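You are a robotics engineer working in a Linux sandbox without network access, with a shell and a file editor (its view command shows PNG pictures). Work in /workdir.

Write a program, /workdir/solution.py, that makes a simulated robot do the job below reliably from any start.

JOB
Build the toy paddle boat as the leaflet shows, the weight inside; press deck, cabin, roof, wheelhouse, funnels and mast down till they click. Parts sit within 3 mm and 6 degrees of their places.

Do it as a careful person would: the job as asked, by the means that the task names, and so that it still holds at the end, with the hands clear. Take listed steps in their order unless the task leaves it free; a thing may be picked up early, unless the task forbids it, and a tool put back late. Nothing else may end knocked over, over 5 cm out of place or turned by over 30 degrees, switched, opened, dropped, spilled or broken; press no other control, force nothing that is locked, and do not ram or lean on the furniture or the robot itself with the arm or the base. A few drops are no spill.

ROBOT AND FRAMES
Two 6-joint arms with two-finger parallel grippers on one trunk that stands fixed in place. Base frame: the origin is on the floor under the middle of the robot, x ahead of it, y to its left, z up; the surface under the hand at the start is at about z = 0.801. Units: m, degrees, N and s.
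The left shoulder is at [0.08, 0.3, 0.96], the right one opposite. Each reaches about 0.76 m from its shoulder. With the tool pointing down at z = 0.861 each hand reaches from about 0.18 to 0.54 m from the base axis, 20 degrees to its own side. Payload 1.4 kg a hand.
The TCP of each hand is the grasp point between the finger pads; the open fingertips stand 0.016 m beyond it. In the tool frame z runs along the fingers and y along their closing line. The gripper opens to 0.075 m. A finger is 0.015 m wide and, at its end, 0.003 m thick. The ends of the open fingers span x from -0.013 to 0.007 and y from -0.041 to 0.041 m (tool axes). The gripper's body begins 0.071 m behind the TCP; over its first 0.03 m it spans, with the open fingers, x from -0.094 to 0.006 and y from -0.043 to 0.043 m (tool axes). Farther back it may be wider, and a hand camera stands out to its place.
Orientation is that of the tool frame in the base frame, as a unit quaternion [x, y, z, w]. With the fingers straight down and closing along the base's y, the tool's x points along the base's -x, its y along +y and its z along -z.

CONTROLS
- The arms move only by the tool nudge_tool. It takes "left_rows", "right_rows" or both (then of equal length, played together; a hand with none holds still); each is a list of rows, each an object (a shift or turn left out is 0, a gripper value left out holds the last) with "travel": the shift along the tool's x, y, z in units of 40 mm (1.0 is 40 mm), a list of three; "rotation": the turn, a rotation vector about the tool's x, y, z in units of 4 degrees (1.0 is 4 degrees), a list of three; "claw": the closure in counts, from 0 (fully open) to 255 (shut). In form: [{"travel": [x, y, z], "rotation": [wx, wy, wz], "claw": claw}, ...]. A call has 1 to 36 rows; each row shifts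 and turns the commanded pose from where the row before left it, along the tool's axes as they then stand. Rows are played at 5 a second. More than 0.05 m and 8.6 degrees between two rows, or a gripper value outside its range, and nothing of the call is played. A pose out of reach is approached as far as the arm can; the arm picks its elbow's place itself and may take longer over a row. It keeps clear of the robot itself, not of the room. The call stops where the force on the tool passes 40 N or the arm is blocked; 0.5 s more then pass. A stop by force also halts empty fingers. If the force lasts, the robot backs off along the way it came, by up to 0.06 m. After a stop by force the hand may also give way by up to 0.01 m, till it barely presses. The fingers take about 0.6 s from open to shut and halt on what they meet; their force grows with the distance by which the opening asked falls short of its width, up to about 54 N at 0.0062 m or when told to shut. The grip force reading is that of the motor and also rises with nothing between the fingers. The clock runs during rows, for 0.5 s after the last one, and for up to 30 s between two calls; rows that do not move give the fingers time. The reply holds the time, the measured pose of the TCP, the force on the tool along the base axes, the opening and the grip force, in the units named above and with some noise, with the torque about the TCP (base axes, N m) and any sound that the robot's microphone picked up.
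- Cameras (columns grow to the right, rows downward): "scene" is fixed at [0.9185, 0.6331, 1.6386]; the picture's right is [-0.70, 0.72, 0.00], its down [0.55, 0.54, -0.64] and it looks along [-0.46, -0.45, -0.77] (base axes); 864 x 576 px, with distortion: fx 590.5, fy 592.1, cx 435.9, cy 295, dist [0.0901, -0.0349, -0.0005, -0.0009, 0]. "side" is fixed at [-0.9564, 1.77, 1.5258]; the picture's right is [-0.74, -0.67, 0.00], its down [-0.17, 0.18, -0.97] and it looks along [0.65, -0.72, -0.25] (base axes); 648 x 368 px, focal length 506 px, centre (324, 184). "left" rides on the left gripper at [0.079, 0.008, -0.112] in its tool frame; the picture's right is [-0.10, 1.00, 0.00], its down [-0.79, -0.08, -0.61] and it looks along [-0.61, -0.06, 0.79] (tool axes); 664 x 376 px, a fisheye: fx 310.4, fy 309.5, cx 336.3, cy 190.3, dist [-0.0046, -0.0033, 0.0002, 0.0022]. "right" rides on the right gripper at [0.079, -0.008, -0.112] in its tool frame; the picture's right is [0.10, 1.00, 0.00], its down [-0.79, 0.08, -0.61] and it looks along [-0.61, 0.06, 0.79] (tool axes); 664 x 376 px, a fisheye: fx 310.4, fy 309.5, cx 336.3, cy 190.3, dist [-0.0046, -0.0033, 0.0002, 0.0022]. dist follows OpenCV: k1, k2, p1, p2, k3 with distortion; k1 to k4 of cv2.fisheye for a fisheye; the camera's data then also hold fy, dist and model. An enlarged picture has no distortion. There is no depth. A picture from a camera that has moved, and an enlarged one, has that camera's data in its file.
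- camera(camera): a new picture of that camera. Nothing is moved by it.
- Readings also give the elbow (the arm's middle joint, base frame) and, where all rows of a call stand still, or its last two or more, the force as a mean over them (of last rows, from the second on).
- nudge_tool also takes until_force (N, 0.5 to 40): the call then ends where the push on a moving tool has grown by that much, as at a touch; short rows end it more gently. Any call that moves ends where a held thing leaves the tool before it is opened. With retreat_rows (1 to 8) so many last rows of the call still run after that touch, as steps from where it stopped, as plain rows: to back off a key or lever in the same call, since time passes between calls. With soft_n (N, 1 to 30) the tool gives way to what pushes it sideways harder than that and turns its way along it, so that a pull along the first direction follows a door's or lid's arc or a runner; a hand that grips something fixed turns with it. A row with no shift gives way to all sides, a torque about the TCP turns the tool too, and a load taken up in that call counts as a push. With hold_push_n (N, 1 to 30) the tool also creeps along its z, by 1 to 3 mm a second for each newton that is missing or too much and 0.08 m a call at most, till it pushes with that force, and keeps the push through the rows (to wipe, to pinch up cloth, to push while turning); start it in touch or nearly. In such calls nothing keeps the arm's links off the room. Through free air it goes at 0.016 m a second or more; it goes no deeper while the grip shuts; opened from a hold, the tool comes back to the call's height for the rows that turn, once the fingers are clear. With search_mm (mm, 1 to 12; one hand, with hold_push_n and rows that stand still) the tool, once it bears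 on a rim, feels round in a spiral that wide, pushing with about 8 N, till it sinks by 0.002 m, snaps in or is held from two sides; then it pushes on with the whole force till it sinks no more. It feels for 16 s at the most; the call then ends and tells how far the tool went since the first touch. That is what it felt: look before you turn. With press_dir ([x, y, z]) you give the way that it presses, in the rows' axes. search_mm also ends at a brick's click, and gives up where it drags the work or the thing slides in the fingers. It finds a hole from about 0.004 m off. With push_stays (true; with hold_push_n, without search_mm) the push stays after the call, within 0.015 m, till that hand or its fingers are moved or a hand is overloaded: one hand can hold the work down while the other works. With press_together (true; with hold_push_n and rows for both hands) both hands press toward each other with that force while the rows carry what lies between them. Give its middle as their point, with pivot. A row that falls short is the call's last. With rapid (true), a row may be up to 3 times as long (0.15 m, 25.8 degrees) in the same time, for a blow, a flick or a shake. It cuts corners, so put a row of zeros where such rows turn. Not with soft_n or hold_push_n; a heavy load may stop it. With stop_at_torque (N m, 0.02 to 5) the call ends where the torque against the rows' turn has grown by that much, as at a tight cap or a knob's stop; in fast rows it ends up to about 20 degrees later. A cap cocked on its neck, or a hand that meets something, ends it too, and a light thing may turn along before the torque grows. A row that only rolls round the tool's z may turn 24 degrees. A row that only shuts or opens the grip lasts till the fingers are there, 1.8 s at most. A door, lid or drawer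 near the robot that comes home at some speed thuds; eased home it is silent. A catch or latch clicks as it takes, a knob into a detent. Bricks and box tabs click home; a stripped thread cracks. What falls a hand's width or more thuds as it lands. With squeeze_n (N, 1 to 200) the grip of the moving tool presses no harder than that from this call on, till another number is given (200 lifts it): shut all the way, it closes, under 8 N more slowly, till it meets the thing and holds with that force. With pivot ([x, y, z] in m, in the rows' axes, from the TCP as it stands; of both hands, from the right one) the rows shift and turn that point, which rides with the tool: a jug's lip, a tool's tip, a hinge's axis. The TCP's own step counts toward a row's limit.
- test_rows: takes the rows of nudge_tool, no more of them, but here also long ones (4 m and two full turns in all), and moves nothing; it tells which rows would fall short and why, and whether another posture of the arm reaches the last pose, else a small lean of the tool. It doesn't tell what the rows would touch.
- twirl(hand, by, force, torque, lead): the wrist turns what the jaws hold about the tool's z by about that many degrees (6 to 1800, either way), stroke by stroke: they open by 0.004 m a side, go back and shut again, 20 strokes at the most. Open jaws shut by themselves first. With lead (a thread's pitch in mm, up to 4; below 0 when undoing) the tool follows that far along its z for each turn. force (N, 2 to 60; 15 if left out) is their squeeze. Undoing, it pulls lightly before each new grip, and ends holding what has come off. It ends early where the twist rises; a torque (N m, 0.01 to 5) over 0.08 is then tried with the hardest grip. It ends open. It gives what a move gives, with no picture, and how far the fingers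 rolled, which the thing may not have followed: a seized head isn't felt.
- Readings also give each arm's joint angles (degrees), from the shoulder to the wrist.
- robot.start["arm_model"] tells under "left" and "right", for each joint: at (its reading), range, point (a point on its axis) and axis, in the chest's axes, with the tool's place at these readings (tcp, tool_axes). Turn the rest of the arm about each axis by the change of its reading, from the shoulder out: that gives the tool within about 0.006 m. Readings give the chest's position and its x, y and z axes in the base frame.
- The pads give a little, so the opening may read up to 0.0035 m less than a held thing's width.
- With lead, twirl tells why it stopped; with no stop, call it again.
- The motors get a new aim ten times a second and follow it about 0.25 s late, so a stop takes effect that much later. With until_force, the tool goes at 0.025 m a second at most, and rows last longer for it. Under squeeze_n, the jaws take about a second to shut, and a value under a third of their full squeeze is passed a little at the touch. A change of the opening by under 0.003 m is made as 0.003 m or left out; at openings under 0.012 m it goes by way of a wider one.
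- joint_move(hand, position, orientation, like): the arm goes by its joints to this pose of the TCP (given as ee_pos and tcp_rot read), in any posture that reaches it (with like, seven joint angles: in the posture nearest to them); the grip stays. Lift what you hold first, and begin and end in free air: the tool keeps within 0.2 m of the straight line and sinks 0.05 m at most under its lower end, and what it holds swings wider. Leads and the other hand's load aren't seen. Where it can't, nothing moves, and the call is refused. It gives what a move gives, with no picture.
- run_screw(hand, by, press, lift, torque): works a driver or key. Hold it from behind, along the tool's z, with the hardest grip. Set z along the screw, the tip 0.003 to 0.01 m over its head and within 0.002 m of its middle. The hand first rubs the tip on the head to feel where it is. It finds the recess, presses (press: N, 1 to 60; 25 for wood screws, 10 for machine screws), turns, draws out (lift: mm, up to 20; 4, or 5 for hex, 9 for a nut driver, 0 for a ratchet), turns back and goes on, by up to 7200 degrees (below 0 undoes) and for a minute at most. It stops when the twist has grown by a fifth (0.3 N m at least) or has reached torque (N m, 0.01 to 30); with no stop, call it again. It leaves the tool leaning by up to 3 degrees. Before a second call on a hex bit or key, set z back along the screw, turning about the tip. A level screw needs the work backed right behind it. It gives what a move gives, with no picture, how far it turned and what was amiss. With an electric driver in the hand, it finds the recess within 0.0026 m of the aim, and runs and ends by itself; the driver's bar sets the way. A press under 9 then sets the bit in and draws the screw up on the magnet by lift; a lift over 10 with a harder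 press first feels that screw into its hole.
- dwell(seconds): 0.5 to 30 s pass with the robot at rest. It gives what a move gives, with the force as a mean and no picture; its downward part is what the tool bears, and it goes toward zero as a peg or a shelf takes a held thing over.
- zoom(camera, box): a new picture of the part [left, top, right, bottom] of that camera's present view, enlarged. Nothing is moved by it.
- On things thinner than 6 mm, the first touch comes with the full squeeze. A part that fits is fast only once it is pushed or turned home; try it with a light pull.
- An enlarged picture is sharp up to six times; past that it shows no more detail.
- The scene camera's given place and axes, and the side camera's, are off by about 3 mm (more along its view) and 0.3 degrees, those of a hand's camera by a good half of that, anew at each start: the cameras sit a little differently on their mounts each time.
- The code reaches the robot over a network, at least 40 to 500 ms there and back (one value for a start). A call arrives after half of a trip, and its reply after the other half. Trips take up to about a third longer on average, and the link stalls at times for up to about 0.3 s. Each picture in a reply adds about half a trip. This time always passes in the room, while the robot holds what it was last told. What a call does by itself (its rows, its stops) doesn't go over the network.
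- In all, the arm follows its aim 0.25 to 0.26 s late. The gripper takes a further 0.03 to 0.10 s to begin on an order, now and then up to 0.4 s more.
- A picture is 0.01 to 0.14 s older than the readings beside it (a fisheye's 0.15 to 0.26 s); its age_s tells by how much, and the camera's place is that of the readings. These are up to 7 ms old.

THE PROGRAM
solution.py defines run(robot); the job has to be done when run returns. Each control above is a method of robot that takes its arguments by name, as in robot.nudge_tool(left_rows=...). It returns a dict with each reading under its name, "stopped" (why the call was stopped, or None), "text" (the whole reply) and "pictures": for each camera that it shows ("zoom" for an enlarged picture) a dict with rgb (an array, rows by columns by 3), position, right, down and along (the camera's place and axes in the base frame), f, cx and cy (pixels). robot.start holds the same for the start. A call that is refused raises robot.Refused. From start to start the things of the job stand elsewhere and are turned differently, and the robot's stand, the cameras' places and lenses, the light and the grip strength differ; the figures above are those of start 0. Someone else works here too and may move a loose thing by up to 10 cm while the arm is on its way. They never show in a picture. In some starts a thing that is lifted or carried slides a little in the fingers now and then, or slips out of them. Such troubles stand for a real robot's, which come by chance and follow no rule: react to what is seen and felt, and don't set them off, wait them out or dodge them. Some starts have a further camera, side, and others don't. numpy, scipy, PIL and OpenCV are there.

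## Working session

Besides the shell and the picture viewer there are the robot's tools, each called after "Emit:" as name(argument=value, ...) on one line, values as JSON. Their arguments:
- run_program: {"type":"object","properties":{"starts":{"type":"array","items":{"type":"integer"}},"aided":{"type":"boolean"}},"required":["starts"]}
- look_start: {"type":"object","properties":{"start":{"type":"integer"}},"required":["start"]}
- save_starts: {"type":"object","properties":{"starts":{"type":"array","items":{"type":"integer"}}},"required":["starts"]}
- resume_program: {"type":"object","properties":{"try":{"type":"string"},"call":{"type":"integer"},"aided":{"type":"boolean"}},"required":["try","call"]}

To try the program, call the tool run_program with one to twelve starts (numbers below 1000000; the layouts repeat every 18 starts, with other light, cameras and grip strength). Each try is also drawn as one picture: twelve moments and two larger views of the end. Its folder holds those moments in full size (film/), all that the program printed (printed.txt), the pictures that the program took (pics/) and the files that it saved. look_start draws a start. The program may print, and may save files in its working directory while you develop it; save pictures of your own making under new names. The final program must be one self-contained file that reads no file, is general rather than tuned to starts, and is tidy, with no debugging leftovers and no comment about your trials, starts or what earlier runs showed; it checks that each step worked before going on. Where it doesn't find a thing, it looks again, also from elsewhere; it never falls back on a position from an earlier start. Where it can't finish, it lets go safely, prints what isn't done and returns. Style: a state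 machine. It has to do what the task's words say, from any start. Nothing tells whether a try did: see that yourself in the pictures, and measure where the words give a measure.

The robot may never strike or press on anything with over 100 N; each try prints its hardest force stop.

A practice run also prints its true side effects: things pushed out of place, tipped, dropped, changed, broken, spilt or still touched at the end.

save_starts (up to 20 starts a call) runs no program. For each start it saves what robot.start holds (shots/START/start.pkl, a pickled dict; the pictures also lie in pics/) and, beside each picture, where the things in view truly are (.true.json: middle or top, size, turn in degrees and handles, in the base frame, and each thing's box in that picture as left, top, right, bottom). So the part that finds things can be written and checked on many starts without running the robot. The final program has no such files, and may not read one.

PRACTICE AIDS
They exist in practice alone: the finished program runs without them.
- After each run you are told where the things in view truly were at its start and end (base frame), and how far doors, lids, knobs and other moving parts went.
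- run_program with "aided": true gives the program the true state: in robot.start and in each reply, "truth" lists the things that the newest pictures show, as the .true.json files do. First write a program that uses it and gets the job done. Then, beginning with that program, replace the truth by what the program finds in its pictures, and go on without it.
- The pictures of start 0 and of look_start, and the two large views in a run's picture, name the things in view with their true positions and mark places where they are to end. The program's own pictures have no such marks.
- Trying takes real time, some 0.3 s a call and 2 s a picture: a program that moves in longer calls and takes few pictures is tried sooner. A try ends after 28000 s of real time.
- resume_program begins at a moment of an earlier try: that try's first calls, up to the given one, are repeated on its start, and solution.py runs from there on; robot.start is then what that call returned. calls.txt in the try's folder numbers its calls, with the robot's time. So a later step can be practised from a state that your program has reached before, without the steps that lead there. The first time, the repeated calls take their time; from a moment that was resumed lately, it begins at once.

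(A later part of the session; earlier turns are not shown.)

View /workdir/v/a.png

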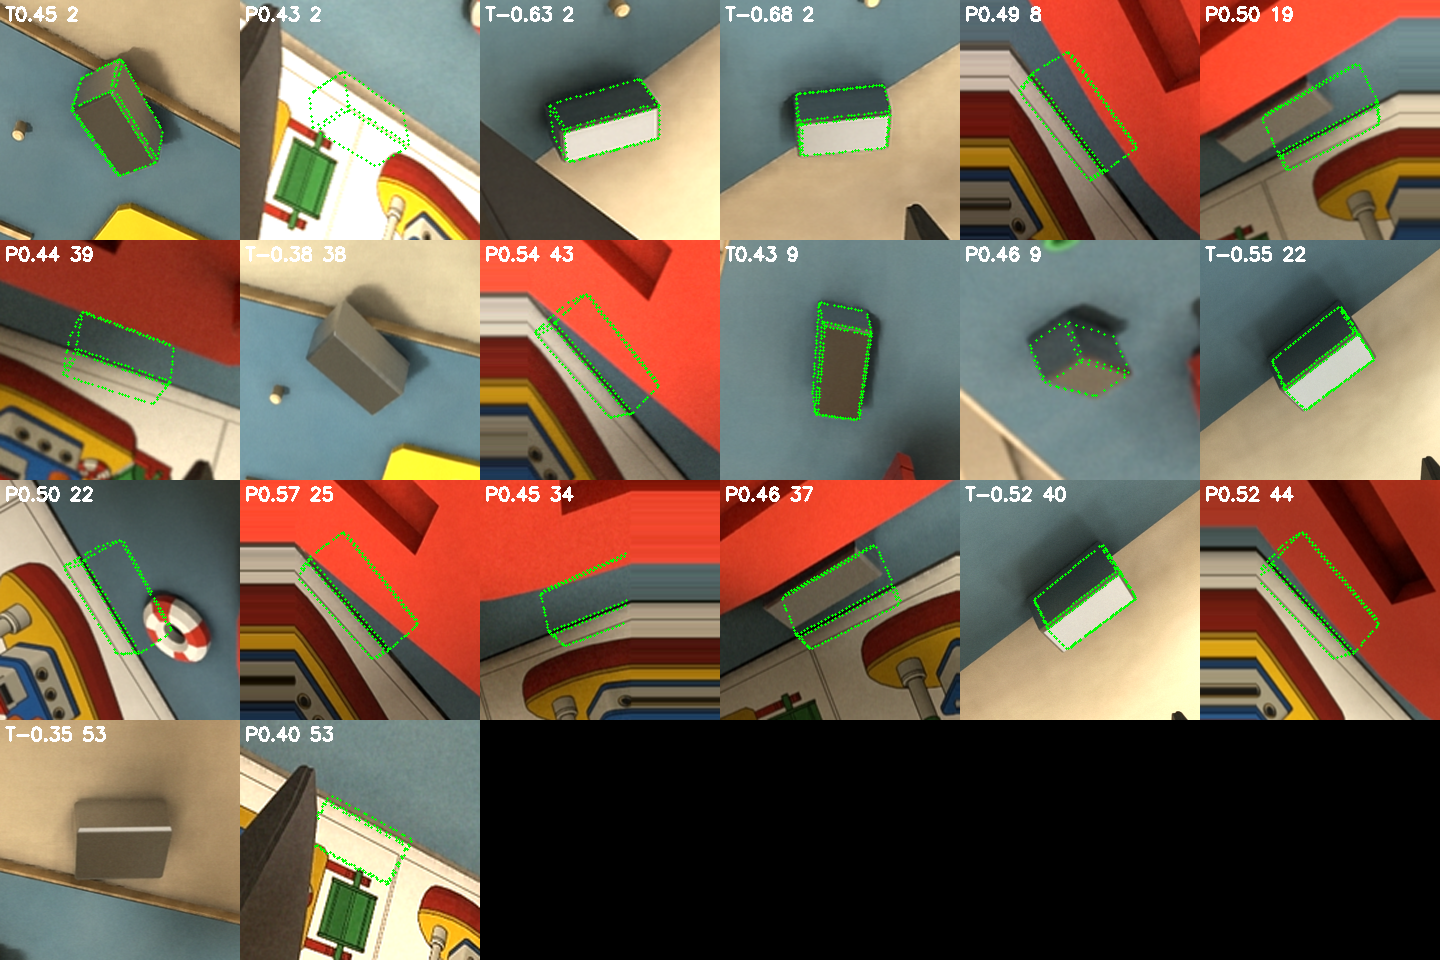

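```bash
cd /workdir && ls src dev && wc -l src/*.py && cat src/i_find.py
```

```text
dev:
__pycache__
both
build.py
draw.py
ed.py
exp.py
lg
mont.py
old.py
rec.py
rs.py
rw.py
show.py
stats.py
t0.py
t1.py
t13.py
t14.py
t15.py
t16.py
t17.py
t18.py
t19.py
t20.py
t21.py
t22.py
t23.py
t24.py
t25.py
t26.py
t27.py
t28.py
t30.py
t31.py
t32.py
t33.py
t34.py
t35.py
t36.py
t37.py
t38.py
t39.py
t40.py
tile.py
tracer.py
truth.py
tune.py

src:
__pycache__
_head.txt
a_geometry.py
b_kinematics.py
c_mesh.py
d_shapes.py
e_colour.py
f_view.py
g_fit.py
h_kit.py
i_find.py
j_arm.py
k_world.py
l_plan.py
m_rig.py
n_machine.py
   102 src/a_geometry.py
    95 src/b_kinematics.py
   192 src/c_mesh.py
   178 src/d_shapes.py
    69 src/e_colour.py
   147 src/f_view.py
   149 src/g_fit.py
   150 src/h_kit.py
   169 src/i_find.py
   130 src/j_arm.py
   141 src/k_world.py
   347 src/l_plan.py
   202 src/m_rig.py
   340 src/n_machine.py
  2411 total
from h_kit import *  # build: drop


# ----------------------------------------------------------------------------
# Finding the board and the parts
# ----------------------------------------------------------------------------

RANDOM = np.random.default_rng(0)
LYING, LEANING = spread([3, 3, 0.3], [0.5, 0.5, 8]), spread(3, 8)


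def grid(*axes):
    return np.stack(np.meshgrid(*axes, indexing="ij"), -1)


def cover(views, shape, poses):
    """For each pose: by how much the shape's paints outweigh the ground, how much of it would show, and how much is hidden.

    Of steel only the top counts, since its sides mirror the ground.
    """
    points, paints, shown = shape.patches
    points = apply(poses, points)
    telling = np.where(paints == STEEL, shown[np.argmax(poses[:, 2, :3] @ DIRECTIONS.T, 1)] > 0.5 * shown.max(), 1)
    gain, size, hidden = np.zeros((3, len(poses)))
    for view in views:
        codes, ground, is_open, depth = view.sample(points)
        towards = ((view.eye - points.mean(1))[:, None] @ poses[:, :3, :3])[:, 0]
        weight = shown[np.argmax(towards @ DIRECTIONS.T, 1)] * telling / depth**2
        gain += (weight * is_open * (LIKENESS[paints, codes] - ground)).sum(1)
        size += (weight * is_open).sum(1)
        hidden += (weight * (1 - is_open)).sum(1)
    return gain, size, hidden


def climb(score, start, middle, sigma, rounds=6, count=50):
    """The best-scoring pose near the start, by drawing turns about the middle and shifts ever closer to the best ones."""
    pivot, mean, best = pose(position=middle), np.zeros(6), np.zeros(6)
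    for _ in range(rounds):
        steps = np.vstack([best, mean, mean + RANDOM.normal(size=(count, 6)) * sigma])
        poses = nudged(start @ pivot, steps) @ inverse(pivot)
        scores = score(poses)
        order = np.argsort(-scores)[:count // 6]
        best, mean, sigma = steps[order[0]], steps[order].mean(0), 0.6 * steps[order].std(0) + 0.3 * sigma
    return poses[order[0]], scores[order[0]]


def find_board(views, board):
    """The board's rough pose, from where the views show its mat; None if they show too little of it."""
    cells = grid(np.arange(0.1, 0.85, 0.015), np.arange(-0.9, 0.9, 0.015), [0.81]).reshape(-1, 3)
    votes = np.zeros(len(cells))
    for view in views:
        view.mask(board, [])
        codes, _, is_open, _ = view.sample(cells)
        votes += is_open * (LIKENESS[MAT, codes] - 0.5 * LIKENESS[OTHER, codes])
    if (votes > 0).sum() < 150:
        return None

    def score(poses):
        return (abs(apply(inverse(poses), cells)[..., :2]) < BOARD_HALF * MM).all(-1) @ votes

    return climb(score, pose(position=np.median(cells[votes > 0], 0)), np.zeros(3), spread([30, 90, 0], [0, 0, 8]), 12, 80)[0]


def ground_height(spots, margin=0):
    """The height of the board, taken as larger by the margin, or of the counter, at places given in the board's axes."""
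    return np.where((abs(spots[..., :2]) < BOARD_HALF * MM + margin).all(-1), 0, -BOARD_THICKNESS * MM)


def likely_spots(kind, views, board, most):
    """Places on and round the board, in its axes, where the views show patches of the kind's paints."""
    pitch, radius = 3 * MM, kind.shape.radius
    cells = grid(np.arange(-0.135, 0.2, pitch), np.arange(-0.56, 0.56, pitch), [apply(kind.rests[0], kind.shape.centre)[2]])[:, :, 0]
    shares, weights = np.zeros((len(kind.paints), *cells.shape[:2])), 3.0
    for view in views:
        codes, ground, is_open, depth = view.sample(apply(board.pose, cells))
        shares += is_open / depth**3 * np.maximum(LIKENESS[kind.paints][:, codes] - ground, 0)
        weights += is_open / depth**3
    behind = cells[..., 0] - BOARD_HALF[0] * MM
    shares *= ((behind < 0) | (abs(cells[..., 1]) > LEAFLET_HALF * MM)) / weights * np.clip(1 - behind / 0.09, 0, 1)
    patches = [cv2.GaussianBlur(share, (0, 0), 0.3 * radius / pitch) - 1.2 * cv2.blur(share, (int(3.5 * radius / pitch),) * 2)
               for share in shares]
    votes = np.sqrt(np.maximum(patches, 0)).sum(0) ** 2
    spots, least = [], max(0.03, 0.2 * votes.max())
    while len(spots) < most and votes.max() > least:
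        spots.append(cells[np.unravel_index(votes.argmax(), votes.shape)])
        votes[np.linalg.norm(cells - spots[-1], axis=-1) < 1.3 * radius] = 0
    return spots


@dataclass
class Sighting:
    """A pose for a part: how free its fit was, how usual such a pose is and how well it shows (both up to 1)."""
    pose: np.ndarray
    sigma: np.ndarray
    odds: float
    quality: float


def examine(kind, views, where, bodies, sigma, odds=1.0):
    """Fit a part's edges from a rough pose, the cameras giving a little."""
    body, belief = Frame(where, shape=kind.shape), Belief()
    for view in views[1:]:
        belief.reset(view.frame, spread(1, 0.03))
    cameras = belief.save()
    belief.reset(body, sigma)
    edges = agreement(fit(belief, views, [body], bodies + [body]))
    gain, size, hidden = np.ravel(cover(views, kind.shape, body.local[None]))
    belief.restore(cameras)
    paints, in_sight = max(gain / (0.7 * size + 1e-4), -0.5), min(1, 1.5 * size / (hidden + 1e-9))
    return Sighting(body.local, sigma, odds, odds * in_sight * edges * (0.5 + 0.5 * paints))


def best_views(views, point, radius, most=3):
    """The views that show the room round a point largest."""
    def size(view):
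        _, _, is_open, depth = view.sample(point + 0.6 * radius * DIRECTIONS)
        return is_open.mean() ** 2 * view.focal / depth.mean()

    ranked = sorted(views, key=size, reverse=True)[:most]
    return [view for view in ranked if size(view) > 0.3 * size(ranked[0])]


def sightings_at(kind, views, base, bodies):
    """The poses in which a part of this kind may lie near the origin of the base, on its x-y plane."""
    shape, guesses, sightings = kind.shape, [], []
    reach = min(0.3 * shape.radius, 10 * MM)
    shifts = reach * (np.arange(-3, 4) if shape.radius > 0.04 else np.arange(-1, 2))
    steps = grid(shifts, shifts, [0], [0], [0], np.arange(0, 360, 24) * DEG).reshape(-1, 6)

    def score(poses):
        return cover(views, shape, poses)[0]

    for number, rest in enumerate(kind.rests):
        poses = nudged(base, steps) @ rest
        scores = score(poses)
        for _ in range(1 if kind.is_round and abs(rest[2, 2]) > 0.9 else 2):
            best = scores.argmax()
            where, gain = climb(score, poses[best], shape.centre, np.array([reach / 2, reach / 2, 0, 0, 0, 12 * DEG]), 4, 36)
            guesses.append((gain, where, 0.9 if number else 1))
            scores[abs(wrap(steps[:, 5] - steps[best, 5])) < 70 * DEG] = -np.inf
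    least = max(0.7 * max(guess[0] for guess in guesses), 1e-5)
    sightings = [examine(kind, views, where, bodies, LYING, odds) for gain, where, odds in guesses if gain > least]
    sightings.sort(key=lambda sighting: -sighting.quality)
    if not sightings or sightings[0].quality < 0.12:
        return sightings
    middle = pose(position=apply(sightings[0].pose, shape.centre))
    end_for_end = middle @ pose(turn(Z * math.pi)) @ inverse(middle) @ sightings[0].pose
    sightings.append(examine(kind, views, end_for_end, bodies, LYING, sightings[0].odds))
    sightings.sort(key=lambda sighting: -sighting.quality)
    if sightings[0].quality < 0.7:
        for sighting in sightings[:2]:
            where = climb(score, sighting.pose, shape.centre, spread(3, min(15, 0.4 / shape.radius)), 8)[0]
            sightings.append(examine(kind, views, where, bodies, LEANING, 0.85 * sighting.odds))
    return sightings


def find_part(kind, views, board, bodies):
    """The best sighting of a loose part of this kind among what the known bodies leave unexplained, or None."""
    for view in views:
        view.mask(board, [body for body in bodies if body is not board])
    sightings = []
    for spot in likely_spots(kind, views, board, 6):
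        base = board.pose @ pose(position=np.r_[spot[:2], ground_height(spot)])
        near = best_views(views, apply(board.pose, spot), kind.shape.radius)
        close = [body for body in bodies if length(body.centre - base[:3, 3]) < body.shape.radius + kind.shape.radius + 0.06]
        sightings += sightings_at(kind, near, base, close)
        if any(sighting.quality > 0.6 for sighting in sightings):
            break
    return max(sightings, key=lambda sighting: sighting.quality, default=None)
```

```bash
cd /workdir && cat src/e_colour.py src/f_view.py src/h_kit.py
```

```text
from d_shapes import *  # build: drop


# ----------------------------------------------------------------------------
# Colours. A tint is the logarithm of red and of blue over green, with the picture balanced on the mat
# ----------------------------------------------------------------------------

MAT_COLOUR = np.array([76, 92, 92], np.float32)
TINT_LOW, TINT_STEP, TINT_COUNT = np.array([(-1.6, -2.8, 2.0), (0.025, 0.03, 0.25), (160, 128, 16)], np.float32)

# Paint, palest tint, deepest tint, how far a tint may lie off the line between them, range of brightness
SHADES = [(RED, (0.5, -0.08), (2.2, -0.9), 0.15, (15, 400)),
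          (ORANGE, (0.52, -0.7), (0.8, -2.6), 0.09, (25, 400)),
          (YELLOW, (0.16, -0.7), (0.36, -2.8), 0.1, (30, 400)),
          (GREEN, (-0.25, -0.33), (-1.4, -1.5), 0.12, (10, 400)),
          (BLUE, (-0.3, 0.25), (-1.4, 0.75), 0.09, (20, 400)),
          (WHITE, (0.0, -0.06), (0.09, -0.2), 0.04, (60, 400)),
          (NAVY, (-0.1, 0.1), (0.08, -0.1), 0.08, (0, 55)),
          (STEEL, (0.08, -0.12), (0.135, -0.24), 0.04, (42, 140)),
          (STEEL, (0.01, 0.0), (0.08, -0.12), 0.04, (90, 400)),
          (MAT, (-0.21, 0.05), (-0.14, -0.06), 0.045, (30, 180)),
          (BLACK, (0.0, -0.05), (0.16, -0.25), 0.06, (0, 75)),
          (BEIGE, (0.15, -0.27), (0.3, -0.5), 0.045, (50, 400)),
          (MIRROR, (-0.18, 0.05), (0.25, -0.42), 0.05, (20, 75))]


def tints(colours):
    logs = np.log(colours + np.float32(8))
    red, green, blue = logs[..., 0], logs[..., 1], logs[..., 2]
    return red - green, blue - green, np.maximum(np.maximum(red, green), blue)


def colour_codes(colours):
    """Each colour's column in LIKENESS."""
    code = 0
    for value, low, step, count in zip(tints(colours), TINT_LOW, TINT_STEP, TINT_COUNT):
        code = code * int(count) + np.clip((value - low) / step, 0, count - 1).astype(np.int32)
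    return code


def likeness_table():
    """For each paint and colour code, from 0 to 1, how well they agree."""
    red, blue, bright = [low + step * (np.arange(count) + 0.5) for low, step, count in zip(TINT_LOW, TINT_STEP, TINT_COUNT)]
    tint = np.stack(np.meshgrid(red, blue, indexing="ij"), -1)
    table = np.zeros((OTHER + 1, *TINT_COUNT.astype(int)), np.float32)
    for paint, pale, deep, width, limits in SHADES:
        line, (darkest, brightest) = np.subtract(deep, pale), np.log(np.add(limits, 8))
        along = np.clip((tint - pale) @ line / (line @ line), 0, 1)
        off = ((tint - pale - along[..., None] * line) ** 2).sum(-1, keepdims=True) / (width**2 + 2 / np.exp(2 * bright))
        beyond = (bright - np.clip(bright, darkest, brightest)) / 0.3
        table[paint] = np.maximum(table[paint], (1 + (off + beyond**2) / 4) ** -2)
    table /= np.maximum(table[:MIRROR].max(0), 0.25)
    table[MIRROR], table[OTHER] = np.minimum(table[[MIRROR, STEEL, RED]].max(0), 1), 1 - table[:WHITE].max(0)
    return table.reshape(len(table), -1)


LIKENESS = likeness_table()
GROUND_LIKENESS = np.maximum([LIKENESS[[MAT, BEIGE]].max(0), LIKENESS[MAT]], 0.3)


def balance(rgb):
    """The gains that give the mat in this picture its usual colour."""
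    colours = rgb[::6, ::6].reshape(-1, 3)
    red, blue, bright = tints(colours)
    mat = colours[(red < -0.08) & (red > -0.33) & (abs(blue) < 0.16) & (bright > 3.6)]
    if len(mat) < 150:
        return np.ones(3, np.float32)
    gain = MAT_COLOUR / np.median(mat, 0).astype(np.float32)
    return gain * np.clip(gain[1], 0.7, 1.4) / gain[1]
from e_colour import *  # build: drop


# ----------------------------------------------------------------------------
# Frames, what is believed about them, and camera views
# ----------------------------------------------------------------------------

class Frame:
    """A pose in a parent frame (or in the world), and the shape that rides on it."""

    def __init__(self, local, parent=None, shape=None):
        self.local, self.parent, self.shape = local, parent, shape

    @property
    def pose(self):
        return self.local if self.parent is None else self.parent.pose @ self.local

    @property
    def centre(self):
        return apply(self.pose, self.shape.centre)

    def lineage(self):
        return [self] + (self.parent.lineage() if self.parent else [])

    def move(self, step):
        self.local = nudged(self.local, step)

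    def put(self, where, parent):
        self.local, self.parent = where if parent is None else inverse(parent.pose) @ where, parent


class Errors:
    """Six numbers by which an arm stands off its readings. A belief treats them as a frame."""

    def __init__(self):
        self.local = np.zeros(6)

    def move(self, step):
        self.local = self.local + step


class Belief:
    """The joint covariance of the steps (in its parent's axes) by which each of some frames may be off."""

    def __init__(self):
        self.slots, self.covariance = {}, np.zeros((0, 0))

    def reset(self, frame, sigma, sources=None):
        """Give the frame an error of its own, on top of the errors of the sources times their gains."""
        if frame not in self.slots:
            self.slots[frame] = len(self.covariance) + np.arange(6)
            self.covariance = np.pad(self.covariance, (0, 6))
        change = np.eye(len(self.covariance))
        change[self.slots[frame]] = 0
        for source, gain in (sources or {}).items():
            change[np.ix_(self.slots[frame], self.slots[source])] = gain
        self.covariance = change @ self.covariance @ change.T
        self.loosen(frame, sigma)

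    def loosen(self, frame, sigma, gain=np.eye(6)):
        self.covariance[np.ix_(self.slots[frame], self.slots[frame])] += gain * sigma**2 @ gain.T

    def save(self):
        return [frame.local for frame in self.slots], self.covariance.copy()

    def restore(self, saved):
        for frame, local in zip(self.slots, saved[0]):
            frame.local = local
        self.covariance = saved[1].copy()


def camera_pose(picture):
    axes = np.array([picture["right"], picture["down"], picture["along"]], float).T
    return pose(Rotation.from_matrix(axes).as_matrix(), picture["position"])


class View:
    """An undistorted picture, the frame of its camera and the pieces of the robot as they then stood."""

    def __init__(self, picture, frame, blockers):
        self.rgb = np.ascontiguousarray(picture["rgb"])
        self.size, self.gain = np.array(self.rgb.shape[1::-1]), balance(self.rgb)
        self.focal, self.middle = picture["f"], np.array([picture["cx"], picture["cy"]]) - 0.5
        self.frame, self.blockers = frame, blockers
        self.call, self.arm_name = TR["calls"], TR.get("arm")  # dev
        self.codes = colour_codes(cv2.GaussianBlur(self.rgb, (3, 3), 0.7) * self.gain)
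        self.open = self.ground = None

    @property
    def eye(self):
        return self.frame.pose[:3, 3]

    def freeze(self, anchor):
        """Tie the view to the anchor instead of the arms, so that it stays right when they move on."""
        self.frame, *self.blockers = [Frame(inverse(anchor.pose) @ frame.pose, anchor, frame.shape)
                                      for frame in (self.frame, *self.blockers)]
        return self

    def project(self, points):
        """Pixels and depths of points in the world."""
        local = apply(inverse(self.frame.pose), points)
        depth = np.maximum(local[..., 2], 5 * MM)
        return local[..., :2] * (self.focal / depth)[..., None] + self.middle, depth

    def rays(self, pixels):
        """Directions in the world, each of depth one."""
        flat = (np.asarray(pixels) - self.middle) / self.focal
        return np.concatenate([flat, np.ones_like(flat[..., :1])], -1) @ self.frame.pose[:3, :3].T

    def holds(self, pixels, margin=0):
        return ((pixels >= margin) & (pixels <= self.size - 1 - margin)).all(-1)

    def cast(self, pixels, bodies):
        """Depth and paint of what should show at each pixel."""
        return cast(self.eye, self.rays(pixels), list(bodies) + self.blockers)

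    def silhouette(self, bodies):
        filled = np.zeros(self.codes.shape, np.uint8)
        for body in bodies:
            for piece in body.shape.pieces:
                pixels, depth = self.project(apply(body.pose, piece))
                if depth.max() > 0.03:
                    cv2.fillConvexPoly(filled, cv2.convexHull(pixels.round().astype(np.int32)), 1)
        return filled

    def mask(self, board, bodies):
        """Note which pixels are taken up neither by these bodies nor by the robot, and how much each looks like bare ground."""
        self.open = np.pad(1 - cv2.dilate(self.silhouette([*bodies, *self.blockers]), None)[1:-1, 1:-1], 1)
        self.ground = GROUND_LIKENESS[cv2.erode(self.silhouette([board]), None, iterations=4), self.codes]

    def sample(self, points):
        """Colour code, likeness to bare ground, openness (0 or 1) and depth where points in the world show."""
        pixels, depth = self.project(points)
        pixels = np.clip(pixels + 0.5, 0, self.size - 1).astype(np.int32)
        index = pixels[..., 1] * self.size[0] + pixels[..., 0]
        return self.codes.take(index), self.ground.take(index), self.open.take(index), depth


def cast(origin, rays, bodies):
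    """For each ray: how many of its lengths away it meets the first of the bodies, and the paint there."""
    depth, paint = np.full(len(rays), np.inf), np.full(len(rays), OTHER)
    for body in bodies:
        back = inverse(body.pose)
        reach, face = body.shape.cast(apply(back, origin), rays @ back[:3, :3].T)
        nearer = reach < depth
        depth[nearer], paint[nearer] = reach[nearer], body.shape.paints[face[nearer]]
    return depth, paint
from g_fit import *  # build: drop


# ----------------------------------------------------------------------------
# What each kind of part is like, how it can be held and where it belongs
# ----------------------------------------------------------------------------

# Places on the pad that may bear on a part: x and z in tool axes, in millimetres, and the cost of using them
PAD_SPOTS = ((-3.2, 2, 0), (-2, 7, 0.2), (-1, 11, 0.55), (2.5, 11.5, 1.4), (-4.5, 11.5, 1.4))
TIP_SPOTS = ((-0.3, 12.3, 2), (3.8, 12, 2), (-5.3, 12, 2))


@dataclass
class Hold:
    """A place for the pads, in millimetres: their middle, the closing line and the part's width there."""
    point: tuple
    closing: np.ndarray
    width: float
    cost: float = 0.0
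    spots: tuple = PAD_SPOTS


@dataclass(eq=False)
class Kind:
    name: str
    shape: Shape
    paints: list
    ups: list
    folds: int = 1
    holds: tuple = ()
    depth: float = 0.0
    drop: float = 0.0
    clicks: bool = False
    flips: bool = False

    @property
    def is_round(self):
        return self.folds == ROUND

    @cached_property
    def turns(self):
        """The turns that leave the part as it is."""
        turns = pose(turn(Z * np.arange(self.folds)[:, None] * 2 * math.pi / self.folds))
        flip = pose(turn(X * math.pi), 2 * self.shape.centre[2] * Z)
        return np.concatenate([turns, turns @ flip]) if self.flips else turns

    @cached_property
    def rests(self):
        """For each of the ups, the pose in which the part lies on z = 0 with its middle over the origin."""
        shape, rests = self.shape, []
        faces = ConvexHull(shape.corners).equations
        heights = -faces @ np.r_[shape.patches[0].mean(0), 1]
        for up in self.ups:
            face = faces[np.argmin(heights + (faces[:, :3] @ up > -0.9))]
            rotation = turn_between(face[:3], -Z)
            rests.append(pose(rotation, np.r_[-(rotation @ shape.centre)[:2], -face[3]]))
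        return np.array(rests)

    def nearest(self, where, other):
        """Of the poses in which the part is just as in the first, the one that is turned least from the other."""
        poses = where @ self.turns
        where = poses[np.argmax((poses[:, :3, :3] * other[:3, :3]).sum((1, 2)))]
        return where @ pose(turn(Z * self.is_round * heading(inverse(where) @ other)))

    def distance(self, where, other, tolerance):
        """By how many times the tolerance a part in one pose is shifted or turned from a part in the other."""
        middle = pose(position=self.shape.centre)
        step = difference(self.nearest(where, other) @ middle, other @ middle) / tolerance
        return max(length(step[:3]), length(step[3:]))


ROUND = 24
SEATED = spread(2.2, 4)

# paints: by which it is spotted; ups: its directions that may point up when it lies loose; folds: its symmetry;
# depth: how far it slides onto its seat; drop: how far above the seat it may be let go
HULL = Kind("hull", hull_shape(), [RED], [Z], 1, (Hold((0, 26.3, 30), Y, 31.4), Hold((0, -26.3, 30), Y, 31.4)))
WEIGHT = Kind("weight", weight_shape(), [STEEL], [Z, Y, X], 2,
              (Hold((0, 0, 16), Y, 20), Hold((0, 0, 16), X, 40), Hold((0, 0, 11), X, 40), Hold((0, 0, 11), Y, 20),
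               Hold((0, 0, 11), Z, 22)), 12 * MM, 6 * MM, flips=True)
DECK = Kind("deck", deck_shape(), [YELLOW], [Z], 1, (Hold((2, 0, 12), Y, 35.8), Hold((0, 0, 12), X, 59.4, 0.3)),
            19 * MM, clicks=True)
RING = Kind("life ring", ring_shape(), [RED, WHITE], [Z], ROUND, (Hold((0, 0, 5.5), Y, 29),), 14.5 * MM, 2 * MM)
WHEEL = Kind("paddle wheel", wheel_shape(), [GREEN], [X], ROUND, (Hold((16, 0, 0), Z, 46), Hold((0, 0, 0), Y, 42, 2)),
             12 * MM, 2 * MM, flips=True)
CABIN = Kind("cabin", cabin_shape(), [WHITE], [Z, -Z, Y, X], 2,
             (Hold((0, 0, 24), Y, 48), Hold((33.4, 0, 24), X, 5.2, 1), Hold((0, 21.4, 24), Y, 5.2, 1),
              Hold((0, 21.4, 17), Z, 34, 1)),
             14.5 * MM, clicks=True)
ROOF = Kind("roof", roof_shape(), [BLUE], [Z, -Z], 1,
            (Hold((0, 0, 12), Y, 56), Hold((WHEELHOUSE_X, 0, 21), Y, 17.8, 0.5), Hold((WHEELHOUSE_X, 0, 21), X, 17.8, 0.5)),
            10 * MM, clicks=True)
WHEELHOUSE = Kind("wheelhouse", wheelhouse_shape(), [RED, WHITE], [Z, X, -Z], 4,
                  (Hold((0, 0, 25), Y, 33), Hold((0, 0, 15), Z, 30, 1)), 13 * MM, clicks=True)
FUNNEL = Kind("funnel", funnel_shape(), [ORANGE], [X, Z, -Z], ROUND,
              (Hold((0, 0, 27), Y, 18.6), Hold((0, 0, 36), Y, 19, 0.6), Hold((0, 0, 12), Y, 18.4, 0.6), Hold((0, 0, 22), Z, 44, 1)),
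              14.5 * MM, clicks=True)
MAST = Kind("mast", mast_shape(), [WHITE], [Z, X], ROUND, (Hold((0, 0, 45), Y, 12.2),), 14.5 * MM, clicks=True)
FLAG = Kind("flag", flag_shape(), [GREEN], [Z, Y], 1,
            (*[Hold((0, 0, z), turn(Z * angle * DEG) @ Y, 13.8, abs(angle) / 60 + cost)
               for angle in range(-60, 61, 20) for z, cost in ((8.5, 0), (13.5, 0.6))],
             *[Hold((0, 0, 8.5), turn(Z * angle * DEG) @ Y, 13.8, 1, TIP_SPOTS) for angle in (-58, 58)],
             Hold((0, 0, 8.5), Z, 17, 1)), 19 * MM, 1.5 * MM, flips=True)

# The leaflet's steps in their order: the kind of part, the step that it sits on, and its seat there in millimetres
LEAFLET = [(WEIGHT, HULL, (0, 0, POCKET_FLOOR)),
           (DECK, HULL, (0, 0, HULL_TOP)),
           (RING, HULL, (STERN_PEG, 0, HULL_TOP + DECK_TOP)),
           (WHEEL, HULL, (FORK_X, 0, FORK_FLOOR + 3)),
           (CABIN, DECK, (0, 0, DECK_TOP)),
           (ROOF, CABIN, (0, 0, CABIN_TOP - ROOF_UNDER)),
           (WHEELHOUSE, ROOF, (WHEELHOUSE_X, 0, ROOF_TOP)),
           (FUNNEL, ROOF, (FUNNEL_X, FUNNEL_Y, ROOF_TOP)),
           (FUNNEL, ROOF, (FUNNEL_X, -FUNNEL_Y, ROOF_TOP)),
           (MAST, HULL, (BOW_PEG, 0, HULL_TOP + DECK_TOP)),
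           (FLAG, MAST, (0, 0, MAST_SHOULDER))]


class Part(Frame):
    """One piece of the kit. It has a parent while its place is known."""

    def __init__(self, kind, support=None, seat=(0, 0, 0)):
        super().__init__(np.eye(4), shape=kind.shape)
        self.kind, self.support = kind, support
        self.seat = pose(turn(X * 90 * DEG) if kind is WHEEL else None, np.array(seat) * MM)
        self.presses, self.clicked, self.done = 0, False, False

    @property
    def home(self):
        """The part's pose on its seat: on its support as that stands, and lined up with the hull."""
        hull = self.support
        while hull.support:
            hull = hull.support
        return pose(hull.pose[:3, :3], self.support.pose[:3, 3]) @ self.seat

    def is_near_seat(self, tolerance):
        return self.kind.distance(self.pose, self.home, tolerance) < 1


def joined_kind(parts):
    """The first of the parts with the others on it, as one thing. It can be held by what has clicked on near its middle."""
    solids, fillers, holds = [], [], []
    for part in parts:
        where = inverse(parts[0].pose) @ part.pose
        about, by = turn_vector(where[:3, :3]) / DEG, where[:3, 3] / MM
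        solids += [moved(solid, about, by) for solid in part.shape.solids]
        fillers += [moved(solid, about, by) for solid in part.shape.fillers]
        if part is parts[0] or part.clicked and length(by[:2]) < 10:
            holds += [Hold(where[:3, :3] @ hold.point + by, where[:3, :3] @ hold.closing, hold.width, hold.cost) for hold in part.kind.holds]
    return Kind("boat", Shape(*solids, fillers=fillers, spacing=2.5), [RED, YELLOW], [Z], 1, tuple(holds))
```

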